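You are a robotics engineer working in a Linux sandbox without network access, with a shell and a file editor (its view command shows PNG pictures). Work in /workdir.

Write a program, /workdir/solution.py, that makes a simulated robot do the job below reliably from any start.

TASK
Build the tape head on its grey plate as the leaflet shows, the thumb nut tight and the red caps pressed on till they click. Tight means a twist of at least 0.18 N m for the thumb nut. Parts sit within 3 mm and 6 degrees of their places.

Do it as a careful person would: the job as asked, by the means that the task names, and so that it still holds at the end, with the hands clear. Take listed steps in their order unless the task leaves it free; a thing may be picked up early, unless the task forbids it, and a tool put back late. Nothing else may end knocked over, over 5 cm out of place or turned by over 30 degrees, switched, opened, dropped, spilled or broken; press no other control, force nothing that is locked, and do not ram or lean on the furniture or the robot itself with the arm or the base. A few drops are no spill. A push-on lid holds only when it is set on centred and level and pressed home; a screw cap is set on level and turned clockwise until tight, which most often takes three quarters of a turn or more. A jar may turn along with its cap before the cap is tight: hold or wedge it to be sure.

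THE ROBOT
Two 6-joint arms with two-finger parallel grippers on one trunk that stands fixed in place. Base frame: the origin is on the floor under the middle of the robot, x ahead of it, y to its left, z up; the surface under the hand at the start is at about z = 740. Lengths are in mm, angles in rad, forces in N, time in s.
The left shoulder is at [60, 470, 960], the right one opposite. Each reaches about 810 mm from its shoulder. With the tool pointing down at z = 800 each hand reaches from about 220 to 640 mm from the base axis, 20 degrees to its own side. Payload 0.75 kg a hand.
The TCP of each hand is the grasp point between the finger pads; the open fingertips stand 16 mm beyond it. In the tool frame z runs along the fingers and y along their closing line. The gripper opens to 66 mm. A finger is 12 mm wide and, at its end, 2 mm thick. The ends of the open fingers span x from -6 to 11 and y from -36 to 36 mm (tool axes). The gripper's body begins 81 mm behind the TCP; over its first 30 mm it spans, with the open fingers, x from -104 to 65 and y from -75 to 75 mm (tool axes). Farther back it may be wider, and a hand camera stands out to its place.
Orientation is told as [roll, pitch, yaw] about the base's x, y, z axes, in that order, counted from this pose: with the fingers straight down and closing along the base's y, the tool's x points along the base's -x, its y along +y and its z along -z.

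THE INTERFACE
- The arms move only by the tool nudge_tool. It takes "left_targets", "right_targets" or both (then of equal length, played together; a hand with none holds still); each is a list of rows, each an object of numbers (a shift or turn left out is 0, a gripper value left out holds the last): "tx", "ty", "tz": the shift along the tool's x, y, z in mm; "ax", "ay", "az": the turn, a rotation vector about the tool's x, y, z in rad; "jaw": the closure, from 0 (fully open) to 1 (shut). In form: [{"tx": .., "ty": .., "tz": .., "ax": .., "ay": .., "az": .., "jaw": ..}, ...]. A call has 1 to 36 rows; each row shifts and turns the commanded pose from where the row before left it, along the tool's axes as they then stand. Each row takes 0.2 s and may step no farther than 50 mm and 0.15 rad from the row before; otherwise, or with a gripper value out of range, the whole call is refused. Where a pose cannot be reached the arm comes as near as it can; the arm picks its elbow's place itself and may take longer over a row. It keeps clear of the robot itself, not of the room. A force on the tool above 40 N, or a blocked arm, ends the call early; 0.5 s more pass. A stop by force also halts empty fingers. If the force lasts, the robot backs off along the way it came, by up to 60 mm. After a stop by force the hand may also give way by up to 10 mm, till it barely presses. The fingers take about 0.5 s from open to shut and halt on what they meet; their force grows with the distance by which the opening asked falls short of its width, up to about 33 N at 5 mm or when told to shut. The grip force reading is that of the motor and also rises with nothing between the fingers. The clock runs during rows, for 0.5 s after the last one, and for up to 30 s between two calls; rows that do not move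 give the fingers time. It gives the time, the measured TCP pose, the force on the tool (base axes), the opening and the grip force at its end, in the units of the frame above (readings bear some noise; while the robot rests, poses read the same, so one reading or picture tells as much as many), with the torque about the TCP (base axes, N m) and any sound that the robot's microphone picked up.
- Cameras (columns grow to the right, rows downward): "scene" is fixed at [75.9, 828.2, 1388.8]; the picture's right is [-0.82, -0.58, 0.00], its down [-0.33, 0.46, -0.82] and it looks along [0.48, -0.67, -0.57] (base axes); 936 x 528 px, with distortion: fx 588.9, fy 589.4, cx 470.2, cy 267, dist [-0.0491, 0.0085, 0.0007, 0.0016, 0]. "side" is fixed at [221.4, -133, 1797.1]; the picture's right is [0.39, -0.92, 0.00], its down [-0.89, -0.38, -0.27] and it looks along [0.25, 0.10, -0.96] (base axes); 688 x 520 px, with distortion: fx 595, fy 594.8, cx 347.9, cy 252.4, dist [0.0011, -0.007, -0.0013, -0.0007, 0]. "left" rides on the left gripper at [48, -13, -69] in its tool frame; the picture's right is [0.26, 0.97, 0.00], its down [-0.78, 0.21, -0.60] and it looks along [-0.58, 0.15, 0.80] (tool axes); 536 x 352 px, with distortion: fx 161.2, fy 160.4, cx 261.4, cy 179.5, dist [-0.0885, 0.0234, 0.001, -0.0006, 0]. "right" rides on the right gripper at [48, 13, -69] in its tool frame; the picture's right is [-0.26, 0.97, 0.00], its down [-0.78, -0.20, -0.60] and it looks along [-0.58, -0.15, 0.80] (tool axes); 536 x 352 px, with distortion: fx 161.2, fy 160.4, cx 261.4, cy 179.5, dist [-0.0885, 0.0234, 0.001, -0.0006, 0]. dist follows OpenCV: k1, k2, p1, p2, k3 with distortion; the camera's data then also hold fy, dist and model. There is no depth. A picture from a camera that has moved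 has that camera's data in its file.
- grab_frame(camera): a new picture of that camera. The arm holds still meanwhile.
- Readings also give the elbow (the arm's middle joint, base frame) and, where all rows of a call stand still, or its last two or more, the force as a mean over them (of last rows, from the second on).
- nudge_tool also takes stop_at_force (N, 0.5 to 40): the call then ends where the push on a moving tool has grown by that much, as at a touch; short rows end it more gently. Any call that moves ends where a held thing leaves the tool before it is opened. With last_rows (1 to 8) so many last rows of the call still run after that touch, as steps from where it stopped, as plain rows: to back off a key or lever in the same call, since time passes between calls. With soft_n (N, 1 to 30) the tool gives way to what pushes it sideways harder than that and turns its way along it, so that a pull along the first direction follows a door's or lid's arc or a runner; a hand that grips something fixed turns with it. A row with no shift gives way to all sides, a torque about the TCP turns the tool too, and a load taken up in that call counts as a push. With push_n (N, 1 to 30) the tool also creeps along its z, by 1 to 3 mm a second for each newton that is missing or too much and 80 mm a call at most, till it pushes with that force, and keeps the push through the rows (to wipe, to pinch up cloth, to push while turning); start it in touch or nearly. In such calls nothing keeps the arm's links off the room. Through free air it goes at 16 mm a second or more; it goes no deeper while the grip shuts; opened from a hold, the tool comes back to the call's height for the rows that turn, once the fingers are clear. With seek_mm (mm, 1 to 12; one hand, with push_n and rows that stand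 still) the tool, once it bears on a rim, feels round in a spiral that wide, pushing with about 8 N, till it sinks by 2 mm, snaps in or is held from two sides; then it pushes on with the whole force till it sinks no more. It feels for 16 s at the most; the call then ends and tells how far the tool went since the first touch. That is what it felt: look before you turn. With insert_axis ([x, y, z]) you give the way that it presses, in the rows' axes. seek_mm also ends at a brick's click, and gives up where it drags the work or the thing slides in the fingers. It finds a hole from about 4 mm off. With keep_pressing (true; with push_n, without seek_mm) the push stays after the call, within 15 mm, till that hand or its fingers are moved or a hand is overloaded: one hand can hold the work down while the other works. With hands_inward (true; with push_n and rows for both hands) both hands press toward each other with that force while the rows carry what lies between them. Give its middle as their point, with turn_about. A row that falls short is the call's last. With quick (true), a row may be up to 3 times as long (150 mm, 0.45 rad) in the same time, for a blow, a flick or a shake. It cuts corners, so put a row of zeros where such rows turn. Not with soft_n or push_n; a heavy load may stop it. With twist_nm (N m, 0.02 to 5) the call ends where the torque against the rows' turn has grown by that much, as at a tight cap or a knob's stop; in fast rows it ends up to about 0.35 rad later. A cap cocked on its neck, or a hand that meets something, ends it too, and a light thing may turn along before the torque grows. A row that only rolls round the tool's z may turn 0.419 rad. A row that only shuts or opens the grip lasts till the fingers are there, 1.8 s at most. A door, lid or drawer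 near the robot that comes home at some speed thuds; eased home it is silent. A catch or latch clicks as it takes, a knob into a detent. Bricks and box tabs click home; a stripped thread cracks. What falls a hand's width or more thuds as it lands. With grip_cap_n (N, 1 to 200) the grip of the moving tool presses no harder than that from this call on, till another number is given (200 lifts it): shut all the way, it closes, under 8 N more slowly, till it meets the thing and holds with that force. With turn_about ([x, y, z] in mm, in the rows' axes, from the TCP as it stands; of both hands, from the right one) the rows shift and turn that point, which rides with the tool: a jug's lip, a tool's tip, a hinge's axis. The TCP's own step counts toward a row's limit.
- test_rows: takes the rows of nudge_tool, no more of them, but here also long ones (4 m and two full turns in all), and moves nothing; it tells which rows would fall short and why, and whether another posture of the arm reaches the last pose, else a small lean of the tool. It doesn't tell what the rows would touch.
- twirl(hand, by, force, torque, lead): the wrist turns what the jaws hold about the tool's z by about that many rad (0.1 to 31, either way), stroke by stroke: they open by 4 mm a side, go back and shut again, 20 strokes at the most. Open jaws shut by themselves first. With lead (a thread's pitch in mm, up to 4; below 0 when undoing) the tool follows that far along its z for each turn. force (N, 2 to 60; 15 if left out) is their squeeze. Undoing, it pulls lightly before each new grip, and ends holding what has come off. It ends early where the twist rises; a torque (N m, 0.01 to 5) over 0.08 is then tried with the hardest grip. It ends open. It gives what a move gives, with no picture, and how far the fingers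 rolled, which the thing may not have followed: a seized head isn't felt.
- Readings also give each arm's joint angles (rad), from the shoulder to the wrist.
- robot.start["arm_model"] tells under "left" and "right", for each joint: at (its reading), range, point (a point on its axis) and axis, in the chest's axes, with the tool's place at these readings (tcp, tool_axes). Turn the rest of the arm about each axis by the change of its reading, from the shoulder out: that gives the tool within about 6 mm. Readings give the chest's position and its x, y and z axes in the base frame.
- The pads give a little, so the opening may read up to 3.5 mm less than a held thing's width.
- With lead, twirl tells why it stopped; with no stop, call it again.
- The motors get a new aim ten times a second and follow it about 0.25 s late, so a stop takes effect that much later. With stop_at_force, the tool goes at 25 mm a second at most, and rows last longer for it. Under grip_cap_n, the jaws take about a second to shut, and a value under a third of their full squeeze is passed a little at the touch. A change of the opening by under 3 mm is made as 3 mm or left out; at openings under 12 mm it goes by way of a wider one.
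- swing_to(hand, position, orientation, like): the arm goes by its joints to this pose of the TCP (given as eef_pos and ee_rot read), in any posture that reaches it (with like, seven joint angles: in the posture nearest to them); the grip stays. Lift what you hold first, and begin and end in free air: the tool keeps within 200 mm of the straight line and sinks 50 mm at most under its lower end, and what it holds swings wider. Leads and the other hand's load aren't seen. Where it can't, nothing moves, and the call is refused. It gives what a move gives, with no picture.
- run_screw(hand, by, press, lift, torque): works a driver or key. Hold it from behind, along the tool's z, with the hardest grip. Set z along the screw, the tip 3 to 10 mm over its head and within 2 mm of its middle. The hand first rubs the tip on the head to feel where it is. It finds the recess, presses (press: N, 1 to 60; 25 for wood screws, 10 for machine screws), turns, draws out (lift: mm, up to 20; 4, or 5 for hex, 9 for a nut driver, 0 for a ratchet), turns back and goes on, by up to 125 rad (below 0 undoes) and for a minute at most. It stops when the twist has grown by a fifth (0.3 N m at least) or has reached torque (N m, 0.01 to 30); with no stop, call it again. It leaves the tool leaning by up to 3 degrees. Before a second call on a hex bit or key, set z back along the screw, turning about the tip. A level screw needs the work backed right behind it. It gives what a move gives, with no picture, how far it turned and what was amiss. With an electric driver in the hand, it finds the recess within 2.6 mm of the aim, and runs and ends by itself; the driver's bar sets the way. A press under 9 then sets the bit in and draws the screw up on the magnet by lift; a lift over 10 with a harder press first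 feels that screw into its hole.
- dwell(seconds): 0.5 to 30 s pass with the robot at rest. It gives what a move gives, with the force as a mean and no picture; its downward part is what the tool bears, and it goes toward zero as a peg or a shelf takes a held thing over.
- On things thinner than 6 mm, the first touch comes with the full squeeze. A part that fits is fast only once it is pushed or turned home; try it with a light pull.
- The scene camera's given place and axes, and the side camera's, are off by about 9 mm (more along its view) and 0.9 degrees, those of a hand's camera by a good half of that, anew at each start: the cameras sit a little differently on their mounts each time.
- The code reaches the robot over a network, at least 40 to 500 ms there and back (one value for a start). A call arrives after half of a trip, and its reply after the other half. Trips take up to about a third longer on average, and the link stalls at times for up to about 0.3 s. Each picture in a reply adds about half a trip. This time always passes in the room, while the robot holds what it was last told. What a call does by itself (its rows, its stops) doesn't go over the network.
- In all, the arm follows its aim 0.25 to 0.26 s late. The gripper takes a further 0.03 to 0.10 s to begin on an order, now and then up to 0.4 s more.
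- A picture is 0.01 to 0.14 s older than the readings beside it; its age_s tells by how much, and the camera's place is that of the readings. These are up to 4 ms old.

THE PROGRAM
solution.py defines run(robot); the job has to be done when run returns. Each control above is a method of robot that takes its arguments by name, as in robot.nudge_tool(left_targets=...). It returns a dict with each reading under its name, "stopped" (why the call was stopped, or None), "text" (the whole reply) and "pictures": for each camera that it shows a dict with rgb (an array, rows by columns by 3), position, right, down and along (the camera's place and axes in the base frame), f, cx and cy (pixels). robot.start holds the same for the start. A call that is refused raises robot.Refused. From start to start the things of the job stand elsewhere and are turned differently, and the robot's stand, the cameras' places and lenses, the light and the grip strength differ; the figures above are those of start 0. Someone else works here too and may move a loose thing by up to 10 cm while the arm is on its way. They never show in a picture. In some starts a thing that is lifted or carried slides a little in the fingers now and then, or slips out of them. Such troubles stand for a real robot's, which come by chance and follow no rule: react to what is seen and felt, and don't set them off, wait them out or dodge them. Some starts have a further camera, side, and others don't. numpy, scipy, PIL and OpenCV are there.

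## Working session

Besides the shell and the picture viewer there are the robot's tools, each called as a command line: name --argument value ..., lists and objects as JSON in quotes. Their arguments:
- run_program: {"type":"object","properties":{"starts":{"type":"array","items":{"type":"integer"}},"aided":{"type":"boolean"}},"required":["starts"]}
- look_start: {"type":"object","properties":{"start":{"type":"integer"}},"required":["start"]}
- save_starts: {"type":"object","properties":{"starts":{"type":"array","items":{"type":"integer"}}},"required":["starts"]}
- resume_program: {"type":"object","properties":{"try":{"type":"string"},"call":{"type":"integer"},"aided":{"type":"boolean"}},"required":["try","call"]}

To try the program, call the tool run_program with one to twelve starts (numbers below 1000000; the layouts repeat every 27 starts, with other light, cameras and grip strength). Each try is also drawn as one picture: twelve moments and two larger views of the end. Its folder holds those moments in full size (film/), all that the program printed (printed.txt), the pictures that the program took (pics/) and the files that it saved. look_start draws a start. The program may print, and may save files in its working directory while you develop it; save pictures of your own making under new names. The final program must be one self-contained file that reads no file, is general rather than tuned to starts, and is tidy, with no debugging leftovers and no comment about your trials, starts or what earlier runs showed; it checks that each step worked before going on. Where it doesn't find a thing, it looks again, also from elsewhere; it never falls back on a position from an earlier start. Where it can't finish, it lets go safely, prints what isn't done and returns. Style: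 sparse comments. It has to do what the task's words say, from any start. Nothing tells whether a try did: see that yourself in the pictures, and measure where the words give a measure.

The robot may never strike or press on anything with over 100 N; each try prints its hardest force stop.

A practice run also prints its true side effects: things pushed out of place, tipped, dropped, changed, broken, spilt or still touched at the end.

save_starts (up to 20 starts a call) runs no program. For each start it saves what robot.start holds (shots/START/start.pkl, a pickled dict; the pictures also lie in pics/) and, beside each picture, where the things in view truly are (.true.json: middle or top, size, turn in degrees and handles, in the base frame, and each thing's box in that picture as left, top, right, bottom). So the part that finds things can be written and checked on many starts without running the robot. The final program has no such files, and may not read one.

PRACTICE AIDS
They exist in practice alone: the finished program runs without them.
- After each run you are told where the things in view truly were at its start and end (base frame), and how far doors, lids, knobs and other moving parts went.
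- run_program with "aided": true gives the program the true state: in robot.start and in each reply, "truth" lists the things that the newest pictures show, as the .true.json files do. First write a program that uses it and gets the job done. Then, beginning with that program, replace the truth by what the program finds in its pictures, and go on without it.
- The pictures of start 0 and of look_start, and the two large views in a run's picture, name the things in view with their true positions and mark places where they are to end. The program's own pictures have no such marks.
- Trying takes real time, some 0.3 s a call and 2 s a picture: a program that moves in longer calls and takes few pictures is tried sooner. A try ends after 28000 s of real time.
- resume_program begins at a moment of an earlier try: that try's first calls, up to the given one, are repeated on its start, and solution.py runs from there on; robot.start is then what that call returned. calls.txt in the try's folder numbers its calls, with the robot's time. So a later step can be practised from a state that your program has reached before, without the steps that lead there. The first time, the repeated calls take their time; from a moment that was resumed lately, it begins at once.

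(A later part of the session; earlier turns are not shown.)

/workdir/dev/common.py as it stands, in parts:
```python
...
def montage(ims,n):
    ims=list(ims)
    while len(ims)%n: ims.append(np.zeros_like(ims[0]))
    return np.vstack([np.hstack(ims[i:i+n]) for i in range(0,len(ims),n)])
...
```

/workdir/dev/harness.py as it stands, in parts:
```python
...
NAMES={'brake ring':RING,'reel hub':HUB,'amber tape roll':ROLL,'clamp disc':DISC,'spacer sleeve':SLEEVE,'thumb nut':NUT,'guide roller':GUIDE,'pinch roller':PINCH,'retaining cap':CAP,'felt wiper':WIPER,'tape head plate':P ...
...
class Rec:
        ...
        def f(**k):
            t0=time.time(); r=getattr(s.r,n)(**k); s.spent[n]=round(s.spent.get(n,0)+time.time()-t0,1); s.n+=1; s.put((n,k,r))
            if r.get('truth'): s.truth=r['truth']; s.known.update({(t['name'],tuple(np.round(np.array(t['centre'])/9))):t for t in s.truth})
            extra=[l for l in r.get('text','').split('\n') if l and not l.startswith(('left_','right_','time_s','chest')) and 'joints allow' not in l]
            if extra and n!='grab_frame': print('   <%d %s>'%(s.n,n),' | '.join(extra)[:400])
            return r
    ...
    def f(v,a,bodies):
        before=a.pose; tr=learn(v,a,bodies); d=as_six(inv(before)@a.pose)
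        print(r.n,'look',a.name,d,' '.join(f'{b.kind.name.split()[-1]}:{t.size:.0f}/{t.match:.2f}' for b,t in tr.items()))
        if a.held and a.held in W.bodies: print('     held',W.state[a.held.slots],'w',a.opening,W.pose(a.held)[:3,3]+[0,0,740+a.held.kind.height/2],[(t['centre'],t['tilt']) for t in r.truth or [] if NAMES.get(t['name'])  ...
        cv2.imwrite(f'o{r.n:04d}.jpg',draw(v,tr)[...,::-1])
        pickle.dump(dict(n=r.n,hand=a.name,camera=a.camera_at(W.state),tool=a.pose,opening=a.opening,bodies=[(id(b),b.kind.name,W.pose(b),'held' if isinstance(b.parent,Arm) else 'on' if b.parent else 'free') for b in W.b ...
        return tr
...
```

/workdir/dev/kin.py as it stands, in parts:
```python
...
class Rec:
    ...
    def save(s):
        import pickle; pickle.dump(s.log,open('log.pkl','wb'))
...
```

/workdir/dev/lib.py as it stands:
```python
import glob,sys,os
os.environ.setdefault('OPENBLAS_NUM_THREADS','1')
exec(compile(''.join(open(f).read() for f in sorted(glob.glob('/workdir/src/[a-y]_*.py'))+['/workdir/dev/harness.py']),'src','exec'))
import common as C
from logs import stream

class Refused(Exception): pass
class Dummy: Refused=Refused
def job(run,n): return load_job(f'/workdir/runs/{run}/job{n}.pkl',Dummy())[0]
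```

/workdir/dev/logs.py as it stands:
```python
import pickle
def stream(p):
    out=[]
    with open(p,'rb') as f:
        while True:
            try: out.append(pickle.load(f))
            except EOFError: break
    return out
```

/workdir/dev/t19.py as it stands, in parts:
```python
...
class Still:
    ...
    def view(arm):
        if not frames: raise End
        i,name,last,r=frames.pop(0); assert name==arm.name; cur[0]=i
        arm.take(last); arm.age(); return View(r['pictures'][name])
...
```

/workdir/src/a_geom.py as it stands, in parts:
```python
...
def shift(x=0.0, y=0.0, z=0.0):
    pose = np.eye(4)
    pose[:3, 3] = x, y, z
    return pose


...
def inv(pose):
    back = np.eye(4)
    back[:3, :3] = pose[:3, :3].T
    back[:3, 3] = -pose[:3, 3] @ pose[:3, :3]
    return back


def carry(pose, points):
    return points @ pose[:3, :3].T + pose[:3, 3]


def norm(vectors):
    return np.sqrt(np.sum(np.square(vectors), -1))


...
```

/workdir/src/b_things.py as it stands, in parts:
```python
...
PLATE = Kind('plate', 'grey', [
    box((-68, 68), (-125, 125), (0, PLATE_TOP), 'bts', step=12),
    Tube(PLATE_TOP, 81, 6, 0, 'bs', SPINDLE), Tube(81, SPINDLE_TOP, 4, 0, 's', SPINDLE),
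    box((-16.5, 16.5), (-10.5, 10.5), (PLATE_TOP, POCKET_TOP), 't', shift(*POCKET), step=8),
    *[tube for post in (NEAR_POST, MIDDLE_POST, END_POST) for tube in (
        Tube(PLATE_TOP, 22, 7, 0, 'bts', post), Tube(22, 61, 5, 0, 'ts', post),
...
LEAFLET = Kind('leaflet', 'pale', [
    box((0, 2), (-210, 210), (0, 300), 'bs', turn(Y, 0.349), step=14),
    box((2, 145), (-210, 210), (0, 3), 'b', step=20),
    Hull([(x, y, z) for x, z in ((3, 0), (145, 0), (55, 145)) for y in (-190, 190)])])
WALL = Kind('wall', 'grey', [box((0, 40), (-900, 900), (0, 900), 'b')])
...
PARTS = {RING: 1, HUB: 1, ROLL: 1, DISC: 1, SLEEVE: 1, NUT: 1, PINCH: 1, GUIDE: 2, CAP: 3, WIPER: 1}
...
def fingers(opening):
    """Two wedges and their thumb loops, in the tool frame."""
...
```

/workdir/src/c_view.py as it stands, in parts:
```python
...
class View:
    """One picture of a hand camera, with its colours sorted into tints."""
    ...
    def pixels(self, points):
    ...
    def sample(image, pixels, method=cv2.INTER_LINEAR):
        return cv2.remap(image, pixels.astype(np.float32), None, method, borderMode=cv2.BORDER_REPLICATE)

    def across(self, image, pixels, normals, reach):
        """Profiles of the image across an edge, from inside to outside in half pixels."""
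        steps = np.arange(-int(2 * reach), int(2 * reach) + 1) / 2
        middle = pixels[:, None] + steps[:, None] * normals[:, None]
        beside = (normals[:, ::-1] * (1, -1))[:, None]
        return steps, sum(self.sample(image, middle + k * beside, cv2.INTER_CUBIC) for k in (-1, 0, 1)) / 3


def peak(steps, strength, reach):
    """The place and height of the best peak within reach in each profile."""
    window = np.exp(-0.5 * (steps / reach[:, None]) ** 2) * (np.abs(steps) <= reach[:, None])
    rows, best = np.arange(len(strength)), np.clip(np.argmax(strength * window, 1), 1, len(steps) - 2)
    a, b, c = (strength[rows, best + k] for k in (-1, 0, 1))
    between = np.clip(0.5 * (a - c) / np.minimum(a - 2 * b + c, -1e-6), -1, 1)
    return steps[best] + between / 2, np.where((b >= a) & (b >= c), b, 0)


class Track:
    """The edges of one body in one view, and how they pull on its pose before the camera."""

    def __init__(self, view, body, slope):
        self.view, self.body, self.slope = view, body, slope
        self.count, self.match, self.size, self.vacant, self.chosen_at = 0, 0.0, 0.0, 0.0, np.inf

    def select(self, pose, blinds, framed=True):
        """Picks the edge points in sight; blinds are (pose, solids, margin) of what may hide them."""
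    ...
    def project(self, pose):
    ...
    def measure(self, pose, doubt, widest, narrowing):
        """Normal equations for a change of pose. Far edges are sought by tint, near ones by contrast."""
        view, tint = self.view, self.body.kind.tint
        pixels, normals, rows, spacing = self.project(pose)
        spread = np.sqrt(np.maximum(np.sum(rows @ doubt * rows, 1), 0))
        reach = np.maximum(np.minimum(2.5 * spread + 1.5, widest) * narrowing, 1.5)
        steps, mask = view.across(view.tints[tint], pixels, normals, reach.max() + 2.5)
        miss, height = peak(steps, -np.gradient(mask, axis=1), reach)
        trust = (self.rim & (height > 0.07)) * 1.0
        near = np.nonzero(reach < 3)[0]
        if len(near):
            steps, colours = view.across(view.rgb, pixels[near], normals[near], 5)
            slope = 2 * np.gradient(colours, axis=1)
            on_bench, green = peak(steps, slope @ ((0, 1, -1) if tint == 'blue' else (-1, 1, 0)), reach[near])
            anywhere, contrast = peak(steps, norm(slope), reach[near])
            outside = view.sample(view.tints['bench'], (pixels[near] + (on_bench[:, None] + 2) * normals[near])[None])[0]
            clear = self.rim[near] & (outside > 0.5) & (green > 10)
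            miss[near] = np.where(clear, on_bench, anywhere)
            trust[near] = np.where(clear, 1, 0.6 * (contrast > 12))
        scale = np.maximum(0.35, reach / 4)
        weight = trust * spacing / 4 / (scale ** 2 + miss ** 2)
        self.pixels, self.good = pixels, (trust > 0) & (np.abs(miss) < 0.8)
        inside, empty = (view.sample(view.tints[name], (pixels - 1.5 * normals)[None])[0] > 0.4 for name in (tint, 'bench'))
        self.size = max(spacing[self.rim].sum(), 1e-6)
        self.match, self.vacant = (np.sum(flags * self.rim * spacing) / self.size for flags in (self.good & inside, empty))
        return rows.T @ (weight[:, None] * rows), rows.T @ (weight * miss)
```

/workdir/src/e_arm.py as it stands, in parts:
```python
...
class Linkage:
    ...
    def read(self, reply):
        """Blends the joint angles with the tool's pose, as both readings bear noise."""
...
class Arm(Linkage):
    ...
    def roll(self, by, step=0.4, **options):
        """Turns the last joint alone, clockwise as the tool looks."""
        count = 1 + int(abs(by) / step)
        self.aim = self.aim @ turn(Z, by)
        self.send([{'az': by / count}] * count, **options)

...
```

```bash
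cd /workdir/dev; cat > t27.py <<'E'
from lib import *
import re
KIND={k.name:k for k in [PLATE,LEAFLET,WALL,*PARTS]}
def looks(run):
    L=stream(f'/workdir/runs/{run}/log.pkl')
    for p in stream(f'/workdir/runs/{run}/poses.pkl'):
        if L[p['n']][0]=='grab_frame': yield p,L[p['n']][2]['pictures'][p['hand']],L[p['n']][2].get('truth')
class B:
    def __init__(s,kind,parent): s.kind,s.parent=kind,parent
def track(v,p,i,move=np.eye(4)):
    back=inv(p['camera']); _,name,pose,how=p['bodies'][i]
    w,l=fingers(p['opening'])
    bl=[(back@p['tool'],w+l,0.8)]+[(back@b[2],KIND[b[1]].solids,0.4) for j,b in enumerate(p['bodies']) if j!=i]
    t=Track(v,B(KIND[name],how!='free'),None); P=back@move@pose; t.select(P,bl)
    return t,P
if __name__=='__main__':
  for run in sys.argv[1:]:
    rows={}
    for p,pic,T in list(looks(run))[::3]:
        v=View(pic)
        for i,b in enumerate(p['bodies']):
            for tag,mv in (('true',np.eye(4)),('off',shift(3,3))):
                t,P=track(v,p,i,mv)
                if t.count<12 or b[1] in('wall','leaflet') or norm(P[:3,3])>250: continue
                px,nm,_,sp=t.project(P)
                st,col=v.across(v.rgb,px,nm,5); sl=2*np.gradient(col,axis=1)
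                m,c=peak(st,norm(sl),np.full(len(px),1.5))
                rows.setdefault((p['hand'],tag),[]).append(np.c_[m,c,t.rim,col[:,8:13].mean((1,2))])
    for k,r in sorted(rows.items()):
        r=np.vstack(r); r=r[r[:,2]>0]
        bins=[0,1e-9,3,4.5,6,8,10,12,16,24,1000]; g=np.digitize(r[:,1],bins)
        print(run,k,' '.join('%d:%2.0f%%/%2.0f'%(bins[j-1],100*np.mean(g==j),100*np.mean(np.abs(r[g==j,0])<0.8)) for j in range(1,len(bins))))
E
python3 t27.py 016_start5 016_start20 016_start0
```

```text
016_start5 ('left', 'off') 0:67%/10 0: 6%/77 3: 4%/75 4: 2%/64 6: 1%/68 8: 1%/81 10: 1%/67 12: 1%/80 16: 2%/81 24:14%/74
016_start5 ('left', 'true') 0:24%/67 0: 0%/75 3: 0%/50 4: 0%/80 6: 0%/100 8: 1%/100 10: 1%/100 12: 3%/100 16:10%/96 24:62%/95
016_start5 ('right', 'off') 0:70%/12 0: 7%/76 3: 4%/74 4: 2%/81 6: 1%/81 8: 1%/84 10: 1%/82 12: 1%/86 16: 3%/90 24:10%/92
016_start5 ('right', 'true') 0:46%/49 0: 0%/78 3: 0%/96 4: 1%/89 6: 1%/89 8: 1%/91 10: 1%/90 12: 3%/97 16: 9%/98 24:37%/98
016_start20 ('left', 'off') 0:71%/ 8 0: 5%/73 3: 4%/71 4: 3%/73 6: 2%/77 8: 1%/82 10: 1%/84 12: 1%/86 16: 2%/82 24:11%/82
016_start20 ('left', 'true') 0:33%/54 0: 0%/100 3: 0%/100 4: 0%/91 6: 0%/81 8: 0%/78 10: 1%/85 12: 2%/93 16: 7%/97 24:56%/97
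016_start20 ('right', 'off') 0:67%/13 0: 7%/75 3: 3%/73 4: 2%/87 6: 1%/88 8: 1%/87 10: 1%/88 12: 2%/94 16: 3%/90 24:13%/89
016_start20 ('right', 'true') 0:45%/49 0: 0%/nan 3: 0%/100 4: 0%/100 6: 1%/80 8: 1%/100 10: 1%/97 12: 2%/94 16: 8%/98 24:42%/99
016_start0 ('left', 'off') 0:62%/11 0: 5%/75 3: 2%/80 4: 1%/88 6: 1%/72 8: 1%/88 10: 1%/90 12: 1%/82 16: 4%/69 24:24%/60
016_start0 ('left', 'true') 0:27%/55 0: 0%/nan 3: 0%/nan 4: 0%/nan 6: 0%/100 8: 0%/100 10: 1%/100 12: 2%/98 16: 6%/99 24:63%/98
numpy/_core/fromnumeric.py:3860: RuntimeWarning: Mean of empty slice.
  return _methods._mean(a, axis=axis, dtype=dtype,
numpy/_core/_methods.py:144: RuntimeWarning: invalid value encountered in scalar divide
  ret = ret.dtype.type(ret / rcount)
```

```bash
cd /workdir; python3 - <<'E'
import re
p='src/c_view.py'; s=open(p).read()
a=s.index('def peak('); b=s.index('class Track:')
s=s[:a]+'''def peak(steps, strength, reach):
    """The place and height of the best peak within reach in each profile."""
    off, before, after = steps / reach[:, None], np.roll(strength, 1, 1), np.roll(strength, -1, 1)
    heights = strength * ((strength >= before) & (strength >= after) & (np.abs(off) <= 1))
    best = np.arange(len(strength)), np.argmax(heights * np.exp(-0.5 * off ** 2), 1)
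    between = 0.5 * (before - after)[best] / np.minimum((before - 2 * strength + after)[best], -1e-6)
    return steps[best[1]] + np.clip(between, -1, 1) / 2, heights[best]


'''+s[b:]
open(p,'w').write(s)
E
cd dev; python3 t27.py 016_start5 016_start20 016_start0 2>/dev/null; cat t19.py
```

```text
016_start5 ('left', 'off') 0:23%/ 0 0:22%/54 3:12%/49 4: 6%/53 6: 4%/49 8: 3%/39 10: 1%/54 12: 2%/62 16: 4%/61 24:24%/52
016_start5 ('left', 'true') 0: 1%/ 0 0: 0%/75 3: 0%/50 4: 0%/50 6: 0%/36 8: 1%/90 10: 1%/92 12: 4%/91 16:12%/92 24:80%/89
016_start5 ('right', 'off') 0:22%/ 0 0:18%/55 3: 8%/52 4: 4%/58 6: 3%/47 8: 2%/50 10: 3%/46 12: 4%/46 16: 9%/44 24:28%/46
016_start5 ('right', 'true') 0: 7%/ 0 0: 1%/58 3: 1%/58 4: 2%/46 6: 2%/58 8: 2%/66 10: 2%/78 12: 6%/77 16:17%/80 24:60%/85
016_start20 ('left', 'off') 0:25%/ 0 0:16%/52 3:11%/52 4: 8%/51 6: 5%/50 8: 2%/49 10: 1%/55 12: 2%/51 16: 4%/55 24:25%/46
016_start20 ('left', 'true') 0: 1%/ 0 0: 0%/62 3: 0%/56 4: 0%/67 6: 1%/45 8: 1%/60 10: 1%/64 12: 4%/82 16:11%/86 24:81%/85
016_start20 ('right', 'off') 0:20%/ 0 0:17%/54 3: 7%/51 4: 4%/53 6: 3%/49 8: 3%/39 10: 2%/53 12: 3%/59 16: 7%/52 24:34%/49
016_start20 ('right', 'true') 0: 3%/ 0 0: 0%/50 3: 0%/62 4: 1%/50 6: 2%/56 8: 2%/74 10: 2%/72 12: 5%/70 16:12%/82 24:72%/81
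016_start0 ('left', 'off') 0:20%/ 0 0:18%/54 3: 4%/49 4: 2%/56 6: 2%/50 8: 1%/78 10: 1%/74 12: 3%/63 16: 7%/57 24:41%/43
016_start0 ('left', 'true') 0: 1%/ 0 0: 0%/nan 3: 0%/nan 4: 0%/100 6: 0%/67 8: 1%/88 10: 2%/82 12: 4%/97 16: 9%/93 24:82%/91
from lib import *
import io,contextlib
class Still:
    class Refused(Exception): pass
    def __init__(s,start): s.start=start; s.known={}
def replay(run,verbose=False):
    L=stream(f'/workdir/runs/{run}/log.pkl'); R=Still(L[0][2]); J=Job(R); W=J.world
    for n,k,r in L: R.known.update({(t['name'],tuple(np.round(np.array(t['centre'])/9))):t for t in r.get('truth') or []})
    ims=[]; it=iter(enumerate(L[1:],1)); cur=[0]; frames=[]
    for i,(n,k,r) in it:
        if n!='grab_frame': last=r
        else: frames.append((i,k['camera'],last,r))
    class End(Exception): pass
    def view(arm):
        if not frames: raise End
        i,name,last,r=frames.pop(0); assert name==arm.name; cur[0]=i
        arm.take(last); arm.age(); return View(r['pictures'][name])
    learn=W.learn
    def f(v,a,bodies):
        before=a.pose; tr=learn(v,a,bodies); d=as_six(inv(before)@a.pose)
        print(cur[0],'look',a.name,d,' '.join(f'{b.kind.name.split()[-1]}:{t.size:.0f}/{t.match:.2f}' for b,t in tr.items()))
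        if verbose: ims.append(draw(v,tr,1.5))
        return tr
    W.learn=f
    Arm.view=view; Arm.swing=lambda s,q:None; J.travel=lambda a,g:None
    J.find_plate()
    while frames: J.look(J.arms[frames[0][1]=='right'],True)
    return J,R,ims[2:]
if __name__=='__main__':
    for s in eval(sys.argv[1]):
        v=len(sys.argv)>2
        with contextlib.redirect_stdout(sys.stdout if v else io.StringIO()): J,R,ims=replay(f'015_start{s}',v)
        print(s,end=' '); report(J,R)
        if v: C.save('a',C.montage([ims[i] for i in eval(sys.argv[2])],2))
```

```bash
cd /workdir; sed -i 's/(green > 10)/(green > 8)/; s/(contrast > 12)/(contrast > 10)/' src/c_view.py; cd dev; (python3 t19.py '[0,2,5,11,12,20]' > /tmp/a.txt & python3 t19.py '[22,24,26,33,41,48]' > /tmp/b.txt; wait); cat /tmp/a.txt /tmp/b.txt | cut -c1-260; grep -n 'try pinch\|score.*pinch' ../runs/016_start20/debug.txt | head; grep -n 'FORGET pinch' -B3 ../runs/016_start20/debug.txt | cut -c1-250 | head -30
```

```text
0 REPORT [541.24  78.08] off [6.24 0.08] yaw -0.00 front -175 err 2.7 L [[104.0, 1.0, -0.0, -0.0]] W [[249.0, 15.0, -0.0, -0.0]]  []
2 REPORT [534.66  75.01] off [-0.34 -2.99] yaw 0.00 front -178 err 2.5 L [[103.0, -0.0, -1.0, 0.0]] W [[247.0, -3.0, -0.0, 0.0]]  []
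5 REPORT [433.71  71.22] off [-1.29 -6.78] yaw -0.01 front -176 err 5.3 L [[98.0, 14.0, -2.0, 0.02]] W [[254.0, 9.0, -0.0, 0.01]]  []
11 REPORT [540.09  74.21] off [ 5.09 -3.79] yaw -0.00 front -177 err 3.5 L [[103.0, 2.0, -1.0, 0.02]] W [[246.0, -4.0, -0.0, -0.0]]  []
12 REPORT [436.4   80.42] off [1.4  2.42] yaw 0.01 front -175 err 3.0 L [[92.0, -37.0, 1.0, -0.02]] W [[246.0, -41.0, -0.0, 0.0]]  []
20 REPORT [487.25 129.16] off [2.25 1.16] yaw -0.00 front -181 err 2.6 L [[101.0, 1.0, -1.0, -0.03]] W [[248.0, -16.0, -0.0, -0.01]]  []
22 REPORT [483.77  79.62] off [-1.23  1.62] yaw 0.00 front -178 err 1.9 L [[95.0, 11.0, 0.0, -0.05]] W [[248.0, 13.0, -0.0, 0.0]]  []
24 REPORT [484.98 172.26] off [-0.02 -5.74] yaw -0.01 front -176 err 3.4 L [[96.0, 7.0, 0.0, -0.02]] W [[248.0, -44.0, -0.0, -0.01]]  []
26 REPORT [485.96 124.73] off [ 0.96 -3.27] yaw -0.00 front -177 err 3.6 L [[103.0, -29.0, -2.0, -0.01]] W [[248.0, -39.0, -0.0, -0.01]]  []
33 REPORT [438.32  79.63] off [3.32 1.63] yaw 0.01 front -177 err 2.8 L [[86.0, 1.0, 0.0, 0.01]] W [[247.0, 17.0, 0.0, 0.01]]  []
41 REPORT [438.59  79.7 ] off [3.59 1.7 ] yaw 0.00 front -178 err 2.0 L [[104.0, -0.0, 0.0, -0.0]] W [[250.0, 17.0, -0.0, -0.0]]  []
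48 REPORT [431.06  80.38] off [-3.94  2.38] yaw 0.01 front -173 err 5.5 L [[89.0, -19.0, 0.0, -0.0]] W [[246.0, -12.0, -0.0, 0.01]]  []
13:   score 0.85   try pinch roller [415.5  -74.79   0.  ] 56 0.87 108
43:   score 0.91   try pinch roller [412.5  -71.79   0.  ] 58 0.83 106
51:   score 0.63   try pinch roller [412.5  -71.79   0.  ] 48 0.49 51
58:   score 0.75   try pinch roller [412.5  -71.79   0.  ] 50 0.61 96
108:   score 0.77   try pinch roller [412.5  -71.79   0.  ] 76 0.67 107
169:   score 0.56   try pinch roller [412.5  -71.79   0.  ] 61 0.63 65
197:   score 0.71   try pinch roller [412.5  -71.79   0.  ] 46 0.90 51
209:   score 0.79   try pinch roller [409.5  -74.79   0.  ] 53 0.43 89
213:   score 0.68   try pinch roller [409.5  -71.79   0.  ] 55 0.24 87
214:   score 0.55   try pinch roller [409.5  -89.79   0.  ] 53 0.27 51
31-16 look right [ 2.44  1.2   0.46 -4.97  2.03  4.75] plate:54/0.77 leaflet:49/0.59 wall:14/0.54 roller:57/0.91 disc:64/0.85
32-   align -3
33-19 look left [ 0.02 -0.82  0.44  1.89  1.56 -1.75] plate:132/0.75 leaflet:20/0.91 wiper:59/0.86 roller:45/0.96 roller:27/0.49 hub:66/0.83 ring:63/0.78 cap:20/0.66
34:FORGET pinch roller [411.71 -70.54]
--
45-30 look right [ 0.51  0.43  0.03 -0.64  1.79 -0.15] leaflet:40/0.64 wall:14/0.74 roller:30/0.81 disc:81/0.86
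46-   align -6
47-33 look left [-0.17 -0.07  0.42  0.54  0.26 -0.23] plate:166/0.77 leaflet:20/0.89 roller:60/0.90 hub:88/0.88 ring:63/0.81 roller:49/0.50
48:FORGET pinch roller [411.25 -70.33]
--
69-   load [(63, np.float64(0.69)), (59, np.float64(0.71))]
70-61 look left [ 0.   -0.07  0.06  0.83  0.06 -0.66] plate:128/0.81 leaflet:29/0.89 roller:44/0.80 hub:45/0.90 ring:81/0.69 roll:96/0.72 roller:32/0.33
71-     held [ 0.42  0.02 -0.72 -0.63 -3.75  0.  ] w 40.3 [487.82 187.92 847.81] [([485.0, 188.0, 849.0], 0)]
72:FORGET pinch roller [411.51 -71.53]
--
133-   load [(61, np.float64(0.52)), (67, np.float64(0.59))]
134-139 look left [-0.07 -0.26  0.33  1.61 -0.61 -1.09] plate:128/0.82 leaflet:55/0.77 nut:11/0.93 roll:101/0.53 cap:23/0.44 hub:74/0.78 roller:50/0.24
135-     held [-1.18 -0.05 -0.12 -3.36 -8.79  0.03] w 16.6 [488.12 186.72 824.92] [([486.0, 186.0, 825.0], 1)]
136:FORGET pinch roller [411.34 -71.68]
--
170-   load [(94, np.float64(0.67)), (99, np.float64(0.69))]
171-197 look left [ 0.    0.06 -0.18  0.55 -0.23 -1.3 ] plate:130/0.78 leaflet:17/0.65 wall:5/1.00 roller:11/0.39 nut:4/0.90 roll:58/0.37 disc:102/0.65 hub:51/0.56 roller:34/0.72
172-     held [ -0.47  -0.04   0.09  -1.2  -15.73   0.01] w 28.6 [485.68 187.9  849.09] [([484.0, 188.0, 848.0], 0)]
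173:FORGET pinch roller [411.02 -72.09]
--
197-   score 0.71   try pinch roller [412.5  -71.79   0.  ] 46 0.90 51
198-PLAN spacer sleeve 1.4960205459144555 left 0.3 False -1.0729778276296436 None -0.7348960640593528
199-237 look left [-0.16  0.1   0.08  1.22 -1.77 -0.74] plate:104/0.61 leaflet:0/0.00 wall:5/0.65 roller:64/0.80 roller:14/0.89 nut:15/0.87 cap:26/0.65 cap:23/0.58 sleeve:33/0.89 roller:39/0.88
200:FORGET pinch roller [411.07 -72.1 ]
--
```

```bash
cd /workdir/dev; cat > t28.py <<'E'
from t27 import *
run=sys.argv[1]; want=[int(x) for x in sys.argv[3:]]; ims=[]
for p,pic,T in looks(run):
    if p['n'] in want:
        v=View(pic)
        for i,b in enumerate(p['bodies']):
            if b[1]==sys.argv[2]:
                t,P=track(v,p,i); t.measure(P,np.eye(6)*1e-3,2,1); print(p['n'],t.size,t.match,t.vacant)
                c=t.pixels.mean(0).astype(int); x0,y0=np.clip(c-40,0,None); 
                def crop(im): return cv2.resize(np.pad(im,((0,80),(0,80),(0,0)))[y0:y0+80,x0:x0+80],None,fx=4,fy=4,interpolation=cv2.INTER_NEAREST)[::-1,::-1]
                m=(np.dstack([v.tints[KIND[b[1]].tint],v.tints['bench'],0*v.tints['bench']])*255).astype(np.uint8)
                ims+=[crop(np.clip(pic['rgb']*1.6,0,255).astype(np.uint8)),crop(m)]
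C.save('a',C.montage(ims,4))
E
python3 t28.py 016_start20 'pinch roller' 19 33 61 139
```

```text
19 27.4666995609681 0.49284249108020894 0.732579143122038
33 49.10584218326536 0.5700537735480788 0.9336795165274123
61 31.583814243079523 0.33161899268658324 0.9264967953858357
139 51.027022313815436 0.18355475569201826 0.8442179665717403
```

View /workdir/v/a.png

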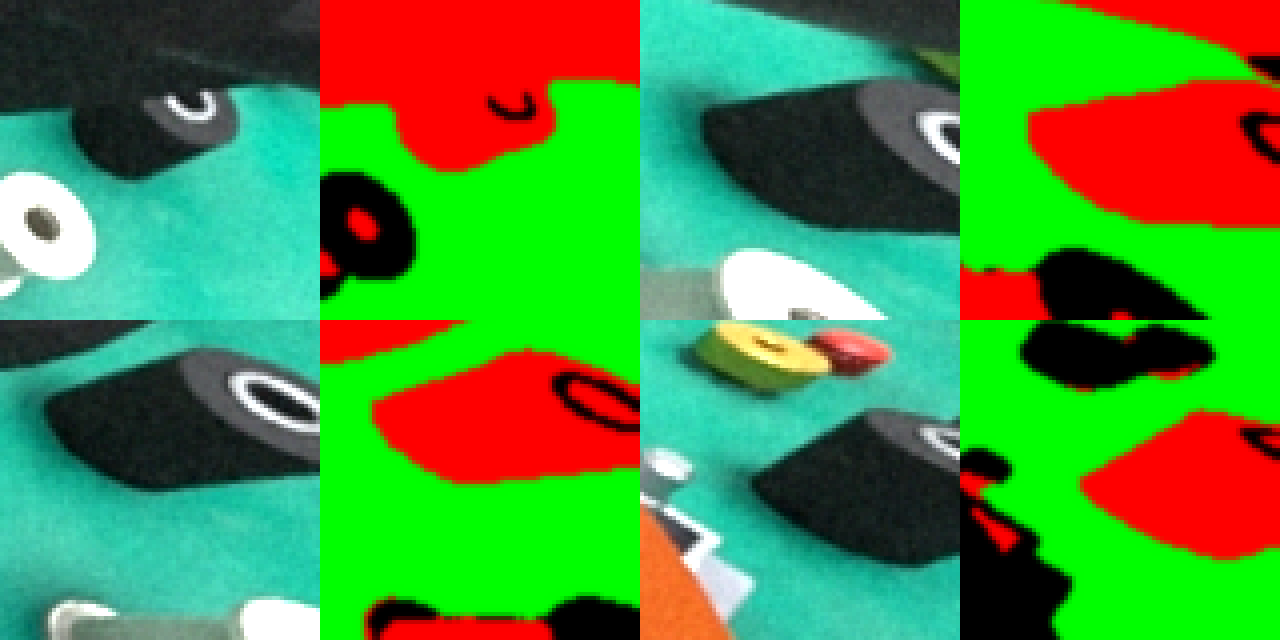

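```bash
cd /workdir; python3 - <<'E'
p='src/c_view.py'; s=open(p).read()
s=s.replace("""        inside, empty = (view.sample(view.tints[name], (pixels - 1.5 * normals)[None])[0] > 0.4 for name in (tint, 'bench'))
""","""        within = np.array([pixels - depth * normals for depth in (1.5, 3)])
        inside, empty = view.sample(view.tints[tint], within).max(0) > 0.4, view.sample(view.tints['bench'], within).min(0) > 0.5
""")
open(p,'w').write(s)
E
cd dev; python3 t28.py 016_start20 'pinch roller' 19 33 61 139; cat > t29.py <<'E'
from t27 import *
# held part: estimate minus truth, with the frame offset taken from the last free sight of it
for run in sys.argv[1:]:
    off={}; last=None
    for p,pic,T in looks(run):
        for ident,name,pose,how in p['bodies']:
            k=KIND[name]
            if k not in PARTS: continue
            c=carry(pose,np.array([0,0,k.height/2]))+(0,0,740)
            tt=[t for t in T or [] if NAMES.get(t['name']) is k and norm(c-t['centre'])<15]
            if not tt: continue
            d=c-tt[0]['centre']
            if how=='free': off[ident]=d
            if how=='held':
                if last!=ident: print('\n',name,p['hand'],'free',off.get(ident,np.zeros(3)).round(1),end=': ')
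                last=ident; print(p['n'],(inv(p['tool'])@pose)[[0,2],3].round(1),d.round(1),tt[0]['tilt'],end=' | ')
E
python3 t29.py 016_start5 016_start20
```

```text
19 27.4666995609681 1.0 0.0
33 49.10584218326536 1.0 0.0
61 31.583814243079523 0.9999999999999998 0.0
139 51.027022313815436 0.9623221204876418 0.04590351014534385

 brake ring left free [  1.2 -10.6   0.1]: 32 [ 7.  19.8] [  3.6 -11.6  -0.4] 1 | 35 [ 6.9 20.1] [ 1.9 -7.3 -0.2] 0 | 39 [ 6.8 20.3] [ 2.  -7.6  0.1] 1 | 
 reel hub left free [ 2.7 -6.9 -0.1]: 63 [ 2.1 34.1] [ 2.1 -6.6  0.3] 0 | 65 [ 2.1 34.1] [-0.6 -6.9  0.1] 0 | 69 [ 2.2 34. ] [-1.  -6.4  0.6] 0 | 
 tape roll left free [-0.2 -5.9  0.1]: 101 [ 2.8 35.9] [-0.1 -5.8 -0. ] 0 | 103 [ 2.9 36. ] [-1.2 -7.2 -0. ] 1 | 107 [ 2.9 36. ] [-1.2 -6.7 -0. ] 0 | 
 clamp disc right free [-4.8 -7.7 -0.3]: 132 [ 9.7 20.6] [-4.5 -7.3  0.3] 1 | 134 [ 9.7 20.7] [ 0.3 -7.2  0.8] 1 | 138 [ 9.7 20.7] [-0.3 -6.6  1.2] 0 | 
 spacer sleeve right free [-4.1 -8.7 -0.1]: 164 [ 7.6 18.2] [-3.6 -8.1  0. ] 1 | 166 [ 7.6 18.2] [ 0.2 -6.8  0.6] 0 | 170 [ 7.5 18.3] [-0.5 -7.   0.1] 0 | 180 [ 7.5 18.4] [ 0.2 -6.4 -0.1] 1 | 
 thumb nut right free [-3.7 -6.7  0.5]: 206 [-0.7 22.8] [-3.2 -6.4 -1. ] 0 | 208 [-0.7 22.7] [-1.8 -5.3 -0.2] 0 | 230 [ 0.6 23.2] [-1.4 -5.6 -0.6] 1 | 232 [ 0.6 23.2] [-0.5 -6.2 -0.5] 0 | 236 [ 0.6 23.3] [-0.1 -5.9 -0.4] 0 | 246 [ 0.6 23.3] [-0.1 -6.  -0. ] 0 | 
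 pinch roller right free [-2.2 -5.7 -0.5]: 356 [ 9.4 32.1] [-2.5 -5.4 -0.5] 0 | 358 [ 9.3 32.3] [-1.  -5.5 -1.1] 1 | 362 [ 9.2 32.4] [-0.9 -5.  -0.8] 1 | 
 guide roller left free [-2.6 -5.2 -0. ]: 393 [ 9.8 32.6] [-1.8 -6.3 -0.4] 1 | 395 [ 9.8 32.6] [ 0.5 -7.4 -0.1] 1 | 399 [ 9.8 32.6] [ 0.2 -7.4 -0.2] 0 | 
 guide roller right free [-4.1 -5.3  0. ]: 427 [ 8.2 34.7] [-3.9 -5.3 -0.6] 0 | 429 [ 8.1 34.8] [-1.3 -6.3 -0.6] 1 | 433 [ 8.1 34.8] [-0.9 -6.5  0.4] 1 | 
 red cap right free [-1.5 -4.7 -0.8]: 463 [ 6. 19.] [-0.8 -5.5 -2.3] 0 | 465 [ 6. 19.] [-1.1 -5.6 -2.4] 1 | 469 [ 6. 19.] [-1.7 -5.9 -2.2] 1 | 
 red cap right free [-4.5 -6.3 -0.8]: 493 [ 7.9 18.6] [-3.8 -7.  -1.3] 1 | 495 [ 6.5 19.2] [-0.4 -5.2  0.1] 1 | 499 [ 6.5 19.2] [-0.1 -6.  -0.6] 0 | 
 red cap right free [-4.4 -4.7 -0.8]: 528 [ 1.9 17. ] [-4.  -3.6 -0.3] 3 | 530 [ 2.1 17.1] [-0.3 -4.8 -1. ] 3 | 534 [ 2.1 17.1] [-0.4 -5.5 -1.1] 3 | 544 [ 2.1 17.2] [-0.4 -5.  -1.2] 3 | 
 felt wiper right free [-3.  -6.4 -0.2]: 586 [11.8 40.9] [-3.5 -6.6 -0.8] 2 | 588 [11.3 41.4] [-1.  -5.7 -0. ] 1 | 592 [11.7 41.3] [-1.5 -5.8  0.1] 1 | 
 brake ring left free [4.5 0.7 0.1]: 55 [ 0.6 18.4] [ 4.8  1.2 -0.4] 1 | 57 [ 0.6 18.5] [ 2.3  0.6 -1.3] 0 | 61 [ 0.5 18.6] [ 2.8 -0.1 -1.2] 0 | 
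 reel hub left free [ 3.3  0.9 -0.1]: 87 [ 2.5 33.9] [3.  1.1 0.2] 0 | 
 reel hub left free [ 3.   1.2 -0.1]: 104 [ 2.5 34. ] [ 3.4  0.5 -0.6] 0 | 106 [ 2.5 34. ] [2.4 0.1 0. ] 0 | 110 [ 2.5 34. ] [2.4 0.1 0.7] 0 | 
 tape roll left free [ 4.7 -2.7  0.1]: 137 [ 9.9 34. ] [ 5.2 -2.7 -0.2] 0 | 139 [10.  34.1] [ 2.1  0.6 -0.1] 1 | 143 [10.  34.1] [ 1.5  0.4 -0. ] 0 | 
 clamp disc right free [-1.7 -1.6 -0.3]: 169 [ 5.3 21.4] [-1.6 -0.9 -0.4] 1 | 171 [ 5.2 21.4] [-0.6  1.2  0.8] 0 | 191 [ 2.4 21.4] [0.6 1.2 0.3] 0 | 193 [ 2.4 21.4] [1.2 0.  0.8] 0 | 197 [ 2.4 21.5] [ 1.7 -0.1  1.1] 0 | 
 spacer sleeve right free [-2.8  1.  -0.1]: 224 [ 4.  23.3] [-4.1 -0.1  2.6] 1 | 226 [ 4.1 23.2] [-2.4 -0.8  3.1] 3 | 248 [ 5.2 19.9] [-0.7  0.3  0.1] 0 | 250 [ 5.7 19.3] [ 1.6 -0.9  0.3] 1 | 254 [ 5.5 19.6] [ 1.7 -0.6  0. ] 3 | 
 thumb nut right free [-1.5 -0.3  0.5]: 279 [ 3.6 20.7] [-1.7 -0.6 -0.4] 1 | 281 [ 3.6 20.8] [ 0.   1.3 -0.4] 0 | 301 [ 0.  21.9] [ 0.8  1.1 -0.1] 1 | 303 [ 0.1 22. ] [1.5 0.1 0.1] 1 | 307 [ 0.1 22. ] [1.6 0.1 0.2] 0 | 
 pinch roller left free [-1.1  0.  -0.6]: 424 [11.2 30.1] [-0.7 -0.5 -0.6] 2 | 426 [11.2 30.1] [ 1.2 -0.4 -0.4] 1 | 430 [11.1 30.2] [ 1.5 -0.5 -0.2] 0 | 
 guide roller left free [-0.1  0.2 -0. ]: 452 [10.1 35.4] [-0.2 -0.2 -0.4] 0 | 454 [10.1 35.5] [ 1.3 -0.5 -0. ] 1 | 458 [10.1 35.5] [ 1.3 -0.7 -0.9] 1 | 
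 guide roller right free [-1.3 -0.2 -0. ]: 486 [16.2 31.3] [-1.5 -0.3  0.3] 1 | 488 [16.2 31.3] [ 1.  -1.1  0.3] 0 | 492 [16.3 31.3] [ 0.7 -0.8  0.6] 0 | 
 red cap right free [-2.2  0.6 -0.8]: 521 [ 7.3 18.8] [-2.2  0.9 -1.7] 1 | 523 [ 6.1 17.1] [ 0.4 -0.1 -0.3] 1 | 527 [ 5.3 18.4] [ 1.7  0.6 -0.3] 1 | 
 red cap right free [-3.7  0.5 -0.8]: 555 [ 1.6 19.1] [-3.1  0.2 -1.9] 2 | 557 [ 1.6 19.1] [ 0.   0.9 -1.7] 2 | 579 [ 3.5 19.4] [-0.4  0.7 -1.1] 1 | 581 [ 3.4 19.4] [ 1.6 -1.2 -1.2] 1 | 585 [ 3.4 19.5] [ 2.  -1.3 -1. ] 0 | 
 red cap right free [-2.7  0.4 -0.8]: 612 [ 6.4 18.7] [-1.6  0.4 -1.1] 0 | 614 [ 5.3 19.2] [ 1.6  0.3 -1.3] 1 | 618 [ 5.3 17.8] [ 0.6 -0.9  0.4] 1 | 
 felt wiper left free [ 2.   1.  -0.2]: 648 [11.3 41. ] [ 2.8  1.5 -0.3] 1 | 650 [11.3 41.1] [-0.  -1.5 -0.3] 1 | 654 [11.3 41.2] [-0.2 -1.8 -0.2] 1 | 664 [11.3 41.2] [-0.2 -1.4  0.2] 1 | 
```

```bash
cd /workdir/dev; cat > ins.py <<'E'
import sys,re,numpy as np
for run in sys.argv[1:]:
    print('\n==',run,end='')
    for l in open(f'/workdir/runs/{run}/debug.txt'):
        w=l.split()
        if l.startswith('PLAN'): m=re.match(r'PLAN (\D+) [\d.]+ (\w+) ([\d.]+)',l); print('\n',m[1].split()[-1],m[2][0],m[3],end=' ')
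        elif l.startswith('aligned'): print('A',end=' ')
        elif l.startswith(('BLOCKED','SLID','TROUBLE')): print(w[0],end=' ')
        elif 'heard' in l: print('<%s>'%w[-1],end=' ')
        else:
            m=re.match(r'([\d.]+) \[(.*?)\] \[(.*?)\]',l)
            if m:
                v=np.array(m[2].split(),float); f=np.array(m[3].split(),float)
                print('%s:%.1f/%.0f'%(m[1].replace('.5','').replace('.0',''),np.hypot(*v[:2]),v[2])+('!%.0f'%f[2] if f[2]>7 else ''),end=' ')
E
python3 ins.py 016_start5 016_start20; grep -n 'stroke\|regrip' ../runs/016_start5/debug.txt | cut -c1-150 | head -24
```

```text
== 016_start5
 ring l 0.7 A 97:0.4/-0 94:0.6/-1 90:0.6/-0 85:0.7/1 79:0.4/3 71:2.3/4 
 hub l 0.0 A 97:1.9/0 94:0.8/-1 90:1.3/-1 85:1.3/-2 79:1.2/2 71:0.9/1 58:0.5/0 43:0.4/1 28:0.4/0 24:0.4/1 22:0.4/2 
 roll l 0.0 A 52:1.4/-0 49:1.3/-1 45:1.1/-1 40:1.6/-2 35:1.6/-1 34:1.2/-1 
 disc r 0.7 A 97:1.5/1 94:1.1/1 90:0.8/2 85:1.5/-1 79:0.4/2 71:0.7/1 58:0.7/2 56:1.0/2 
 sleeve r 0.7 A 97:1.3/2 94:1.0/3 BLOCKED A 97:2.3/-2 94:2.4/-3 90:0.4/2 85:0.5/2 79:0.2/2 74:0.8/1 72:0.9/2 
 nut r 0.0 
 nut l 0.0 A 97:1.5/1 94:1.2/4!8 BLOCKED A 97:0.3/0 94:0.4/1 90:0.5/3!8 86:1.3/6!13 
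 roller r 0.3 A 69:0.7/-0 66:0.8/1 62:0.5/1 57:0.6/3 51:0.8/1 43:0.8/2 30:0.9/2 24:1.1/1 22:1.0/2 
 roller l 0.45 A 69:0.9/-2 66:3.4/-3 62:1.8/-2 57:2.0/-3 51:1.7/-1 43:1.4/2!9 30:0.7/2 24:0.7/2 22:0.8/1!7 
 roller r 0.3 A 69:0.8/1 66:0.8/0 62:0.4/0 57:0.3/3 51:0.5/2 43:0.3/2 30:0.2/2 24:0.3/3 22:0.6/2 
 cap r 0.3 A 69:0.2/-1 66:0.7/-1 63:0.3/0 61:0.5/1 <snap> 
 cap r 0.6 A 69:0.3/-1 66:1.3/2 63:1.1/2 61:1.4/3 <snap> 
 cap r 0.45 SLID A 69:0.5/1 66:0.5/4 BLOCKED A 69:0.8/1 66:1.1/1 63:1.2/2 61:1.8/3!8 
 wiper r 0.3 TROUBLE 
 wiper r 0.3 A 24.3:0.4/1 21.3:1.4/2 17.3:0.8/2 14:1.1/2 12:1.7/3 
== 016_start20
 ring l 0.0 A 97:1.2/-1 94:0.8/-0 90:1.0/-1 85:0.5/-1 79:0.7/0 71:0.3/-0 58:0.5/-2 43:0.3/-1 28:0.5/-1 14:0.6/-0 12:0.2/0 
 hub l 0.0 TROUBLE 
 hub l 0.0 A 97:1.2/-1 94:1.3/0 90:0.9/0 85:0.8/0 79:0.4/1 71:0.2/-0 58:0.1/1 43:0.6/0 28:0.6/-0 24:0.1/0 22:0.3/1!9 
 roll l 0.3 A 52:0.8/-0 49:0.5/-0 45:0.5/0 40:0.7/0 35:0.6/-0 34:1.1/-1 
 disc r 0.3 
 disc l 0.15 A 97:0.7/1 94:0.4/1 90:0.2/1 85:0.2/0 79:0.2/-0 71:0.5/-0 58:0.5/1 56:0.3/3!7 
 sleeve r 0.0 SLID 
 sleeve l 0.3 SLID A 97:1.1/0 94:1.0/1 90:0.9/2 85:1.2/1 79:1.1/1 74:0.7/2 72:1.1/1 
 nut r 0.3 
 nut l 0.0 A 97:0.3/-0 94:0.5/-1 90:0.1/3!13 86:1.0/6!15 
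 roller l 0.45 A 69:1.2/2 66:0.6/3 62:0.8/2 57:0.2/5 
 roller l 0.3 A 69:1.1/1 66:0.7/3 62:0.5/1 57:0.6/2 51:0.6/1 43:0.9/2 30:0.8/2 24:0.4/1 22:1.1/1 
 roller r 0.6 A 69:0.7/-2 66:0.3/0 62:0.5/-0 57:0.5/1 51:0.2/-1 43:0.2/-0 30:0.4/1 24:0.4/0 22:0.8/2 
 cap r 0.6 SLID A 69:0.7/1 66:1.2/2 63:1.0/2 61:1.2/3 <snap> 
 cap r 0.0 
 cap l 0.3 A 69:0.8/-0 66:0.3/0 63:0.5/1 61:1.4/2 <snap> 
 cap r 0.6 SLID A 69:0.4/1 66:0.1/1 63:0.5/2 61:1.1/3 <snap> 
 wiper l 0.3 A 24.3:0.6/2 21.3:2.5/4 BLOCKED A 24.3:0.8/0 21.3:0.4/1 17.3:0.9/2 14:0.9/2 12:0.9/2 211:regrip [ 0.36  0.31 -0.13] 92.9149383347532
212:stroke 0.09083430933462891 [ 0.41  0.15 14.28] 28.9 [-3.6  2.2  3.3]
214:regrip [-0.72 -0.12 -0.76] 92.2485182351875
215:stroke 0.06307594741571244 [-0.61  0.11 12.83] 28.9 [-1.2  0.4  0. ]
217:regrip [-0.14 -0.43  0.23] 91.35266349967821
218:stroke 0.08322484422952736 [ 0.02 -0.09 14.61] 28.3 [-1.3  1.5 -1.3]
220:regrip [-0.16  0.2  -0.86] 90.32520588432146
221:stroke 0.03326458430470175 [-0.01  0.48 13.39] 28.3 [-3.9  4.4 -0.1]
223:regrip [ 0.13 -0.18 -0.69] 89.50631274463254
224:stroke 0.15882557609761838 [-0.1   0.59 14.27] 29.0 [ 2.1 -2.7 -9.3]
226:regrip [-0.43  0.62 -1.02] 88.62877836801052
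227:stroke 0.07600525714226652 [-1.25  0.06 13.21] 28.9 [-3.5  2.5 -1.7]
229:regrip [0.27 0.52 0.01] 87.44286071898843
230:stroke 0.013027606726099721 [-0.18  0.61 15.12] 28.3 [ 8.5 -6.3 -3.7]
232:regrip [-0.1  -0.11  0.55] 86.66238071866712
235:regrip [ 0.51 -0.39  0.3 ] 85.89978757394948
```

```bash
cd /workdir/dev; cat > t30.py <<'E'
from lib import *
L=stream('/workdir/runs/016_start5/log.pkl')
for i in range(320,342):
    n,k,r=L[i]
    if n=='grab_frame': print(i,'pic',[(t['name'],t.get('yaw')) for t in r['truth'] if 'nut' in t['name']]); continue
    print(i,len(k['left_targets']),{a:round(b,2) for a,b in k['left_targets'][0].items() if abs(b)>.005},'q5 %.3f'%r['left_joint angles'][6],r['left_moment'],r['left_force'],r['left_gripper_width'],r['left_gripper_force'],[(t.get('yaw')) for t in r.get('truth') or [] if 'nut' in t['name']])
print(L[338][2]['text']); print(L[338][2].keys())
print([t for t in L[341][2].get('truth') or L[342][2]['truth'] if 'nut' in t['name']])
import collections
print(collections.Counter(tuple(sorted(r.keys())) for n,k,r in L).most_common(5))
E
python3 t30.py
```

```text
320 3 {'tx': -4.66, 'ty': 0.55, 'tz': 15.19, 'ax': -0.02, 'ay': -0.02, 'az': 0.01} q5 2.285 [-0.16, -0.02, 0.08] [-5.9, 4.9, 1.8] 46.3 0.0 [21.0]
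321 1 {'jaw': 1.0} q5 2.281 [0.0, -0.13, 0.04] [-5.4, 4.5, 2.7] 28.5 27.2 [21.0]
322 23 {'az': 0.2} q5 -1.248 [-0.3, -0.19, -0.19] [-3.2, 4.4, -2.2] 28.3 27.3 [176.0]
323 1 {'jaw': 0.3} q5 -1.244 [-0.25, -0.17, 0.04] [-4.0, 3.2, -1.3] 46.3 0.1 [176.0]
324 1 {'az': np.float64(-0.24)} q5 -0.979 [-0.14, -0.02, 0.02] [-3.1, 2.2, -0.8] 46.3 0.1 [176.0]
325 pic [('thumb nut', 176.0)]
326 2 {'tx': -4.19, 'ty': 2.97, 'tz': -21.15, 'ax': -0.04, 'ay': -0.04, 'az': -0.02} q5 -0.963 [0.27, 0.13, -0.1] [10.2, -9.3, -2.9] 46.3 0.0 [176.0]
327 5 {'tx': 1.26, 'ty': -0.57, 'tz': 7.19, 'ax': 0.01, 'ay': 0.01} q5 -0.967 [0.0, 0.18, 0.06] [-3.0, 1.4, 1.9] 46.3 0.1 [176.0]
328 4 {'tx': -0.09, 'ty': -0.48, 'tz': -0.66} q5 -0.984 [-0.17, -0.14, 0.02] [-8.5, 7.1, 0.4] 46.3 0.1 [176.0]
329 2 {'tx': 1.18, 'ty': -1.03, 'tz': 4.31, 'az': -0.02} q5 -0.967 [-0.18, -0.12, 0.03] [-4.7, 4.9, 1.0] 46.3 0.1 [176.0]
330 2 {'tx': -2.86, 'ty': 1.76, 'tz': -13.99, 'ax': -0.02, 'ay': -0.02, 'az': 0.02} q5 -0.981 [0.0, -0.15, -0.02] [1.6, -1.1, -3.7] 46.3 0.0 [176.0]
331 1 {'jaw': 1.0} q5 -0.983 [0.17, 0.09, -0.05] [5.2, -4.6, 0.1] 29.1 26.8 [176.0]
332 1 {'az': 0.06} q5 -1.019 [0.03, -0.07, 0.2] [2.8, -2.1, -0.7] 29.1 26.8 [175.0]
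333 1 {'az': 0.06} q5 -1.082 [0.21, 0.31, 0.16] [9.3, -8.7, 0.6] 28.9 27.2 [175.0]
334 1 {'az': 0.06} q5 -1.157 [-0.01, -0.16, 0.07] [1.5, -2.2, -0.4] 28.6 26.4 [175.0]
335 1 {'az': 0.06} q5 -1.201 [0.01, 0.09, 0.17] [1.2, -0.7, -1.2] 28.3 26.9 [175.0]
336 1 {'az': 0.06} q5 -1.250 [-0.1, 0.07, 0.29] [4.1, -4.2, -0.2] 28.3 26.9 [174.0]
337 1 {'az': 0.06} q5 -1.312 [-0.09, -0.19, 0.29] [2.6, -1.8, -1.5] 28.3 27.0 [171.0]
338 1 {'az': 0.06} q5 -1.360 [-0.06, 0.22, 0.42] [4.6, -5.1, -0.1] 28.3 26.8 [168.0]
339 1 {'az': 0.06} q5 -1.421 [0.1, 0.02, 0.32] [3.5, -3.3, -0.1] 28.3 27.0 [166.0]
340 1 {'jaw': 0.24} q5 -1.464 [-0.27, -0.14, 0.08] [-0.3, 1.3, -4.2] 50.3 0.0 [165.0]
341 6 {'tx': -0.25, 'ty': 1.99, 'tz': -13.92, 'ax': -0.01} q5 -1.461 [-0.24, -0.15, 0.05] [2.3, -0.9, -5.8] 50.3 0.1 [165.0]
time_s: 522.1
left_eef_pos: [433.8, 139.5, 842.1]
left_ee_rot: [-0.007, -0.031, -2.056]
left_force: [4.6, -5.1, -0.1]
left_moment: [-0.06, 0.22, 0.42]
left_gripper_width: 28.3
left_gripper_force: 26.8
left_joint angles: [0.71, 0.635, 0.0, 1.363, 0.035, 1.143, -1.36]
left_elbow: [231.0, 322.7, 1166.2]
right_eef_pos: [271.0, -392.7, 972.2]
right_ee_rot: [0.059, -0.003, -0.021]
right_force: [0.2, 0.5, 0.4]
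right_moment: [0.01, 0.0, 0.01]
right_gripper_width: 50.4
right_gripper_force: 0.1
right_joint angles: [0.302, -0.417, 0.0, 2.281, 0.058, 1.255, 0.305]
right_elbow: [-4.1, -490.0, 1257.9]
left joints allow a turn about the tool's z of: [1.571, -4.363]
chest position: [-0.1, -0.1, 960.0]
chest axes: [[1.0, 0.0, 0.0], [0.0, 1.0, 0.0], [0.0, 0.0, 1.0]]
dict_keys(['stopped', 'text', 'time_s', 'left_eef_pos', 'left_ee_rot', 'left_force', 'left_moment', 'left_gripper_width', 'left_gripper_force', 'left_joint angles', 'left_elbow', 'right_eef_pos', 'right_ee_rot', 'right_force', 'right_moment', 'right_gripper_width', 'right_gripper_force', 'right_joint angles', 'right_elbow', "left joints allow a turn about the tool's z of", 'chest position', 'chest axes', 'truth', 'pictures'])
[{'name': 'thumb nut', 'centre': [435.0, 138.0, 834.0], 'size': [30.0, 30.0, 17.0], 'yaw': 165.0, 'tilt': 0, 'foot_top_z': [826.0, 843.0]}]
[(('chest axes', 'chest position', 'left_ee_rot', 'left_eef_pos', 'left_elbow', 'left_force', 'left_gripper_force', 'left_gripper_width', 'left_joint angles', 'left_moment', 'pictures', "right joints allow a turn about the tool's z of", 'right_ee_rot', 'right_eef_pos', 'right_elbow', 'right_force', 'right_gripper_force', 'right_gripper_width', 'right_joint angles', 'right_moment', 'stopped', 'text', 'time_s', 'truth'), 207), (('chest axes', 'chest position', "left joints allow a turn about the tool's z of", 'left_ee_rot', 'left_eef_pos', 'left_elbow', 'left_force', 'left_gripper_force', 'left_gripper_width', 'left_joint angles', 'left_moment', 'pictures', 'right_ee_rot', 'right_eef_pos', 'right_elbow', 'right_force', 'right_gripper_force', 'right_gripper_width', 'right_joint angles', 'right_moment', 'stopped', 'text', 'time_s', 'truth'), 179), (('pictures', 'stopped',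 'taken', 'text', 'truth'), 107), (('chest axes', 'chest position', 'left_ee_rot', 'left_eef_pos', 'left_elbow', 'left_force', 'left_gripper_force', 'left_gripper_width', 'left_joint angles', 'left_mean force', 'left_moment', 'pictures', "right joints allow a turn about the tool's z of", 'right_ee_rot', 'right_eef_pos', 'right_elbow', 'right_force', 'right_gripper_force', 'right_gripper_width', 'right_joint angles', 'right_mean force', 'right_moment', 'stopped', 'text', 'time_s', 'truth'), 56), (('chest axes', 'chest position', "left joints allow a turn about the tool's z of", 'left_ee_rot', 'left_eef_pos', 'left_elbow', 'left_force', 'left_gripper_force', 'left_gripper_width', 'left_joint angles', 'left_mean force', 'left_moment', 'pictures', 'right_ee_rot', 'right_eef_pos', 'right_elbow', 'right_force', 'right_gripper_force', 'right_gripper_width', 'right_joint angles', 'right_mean force', 'right_moment', 'stopped', 'text', 'time_s', 'truth'), 51)]
```

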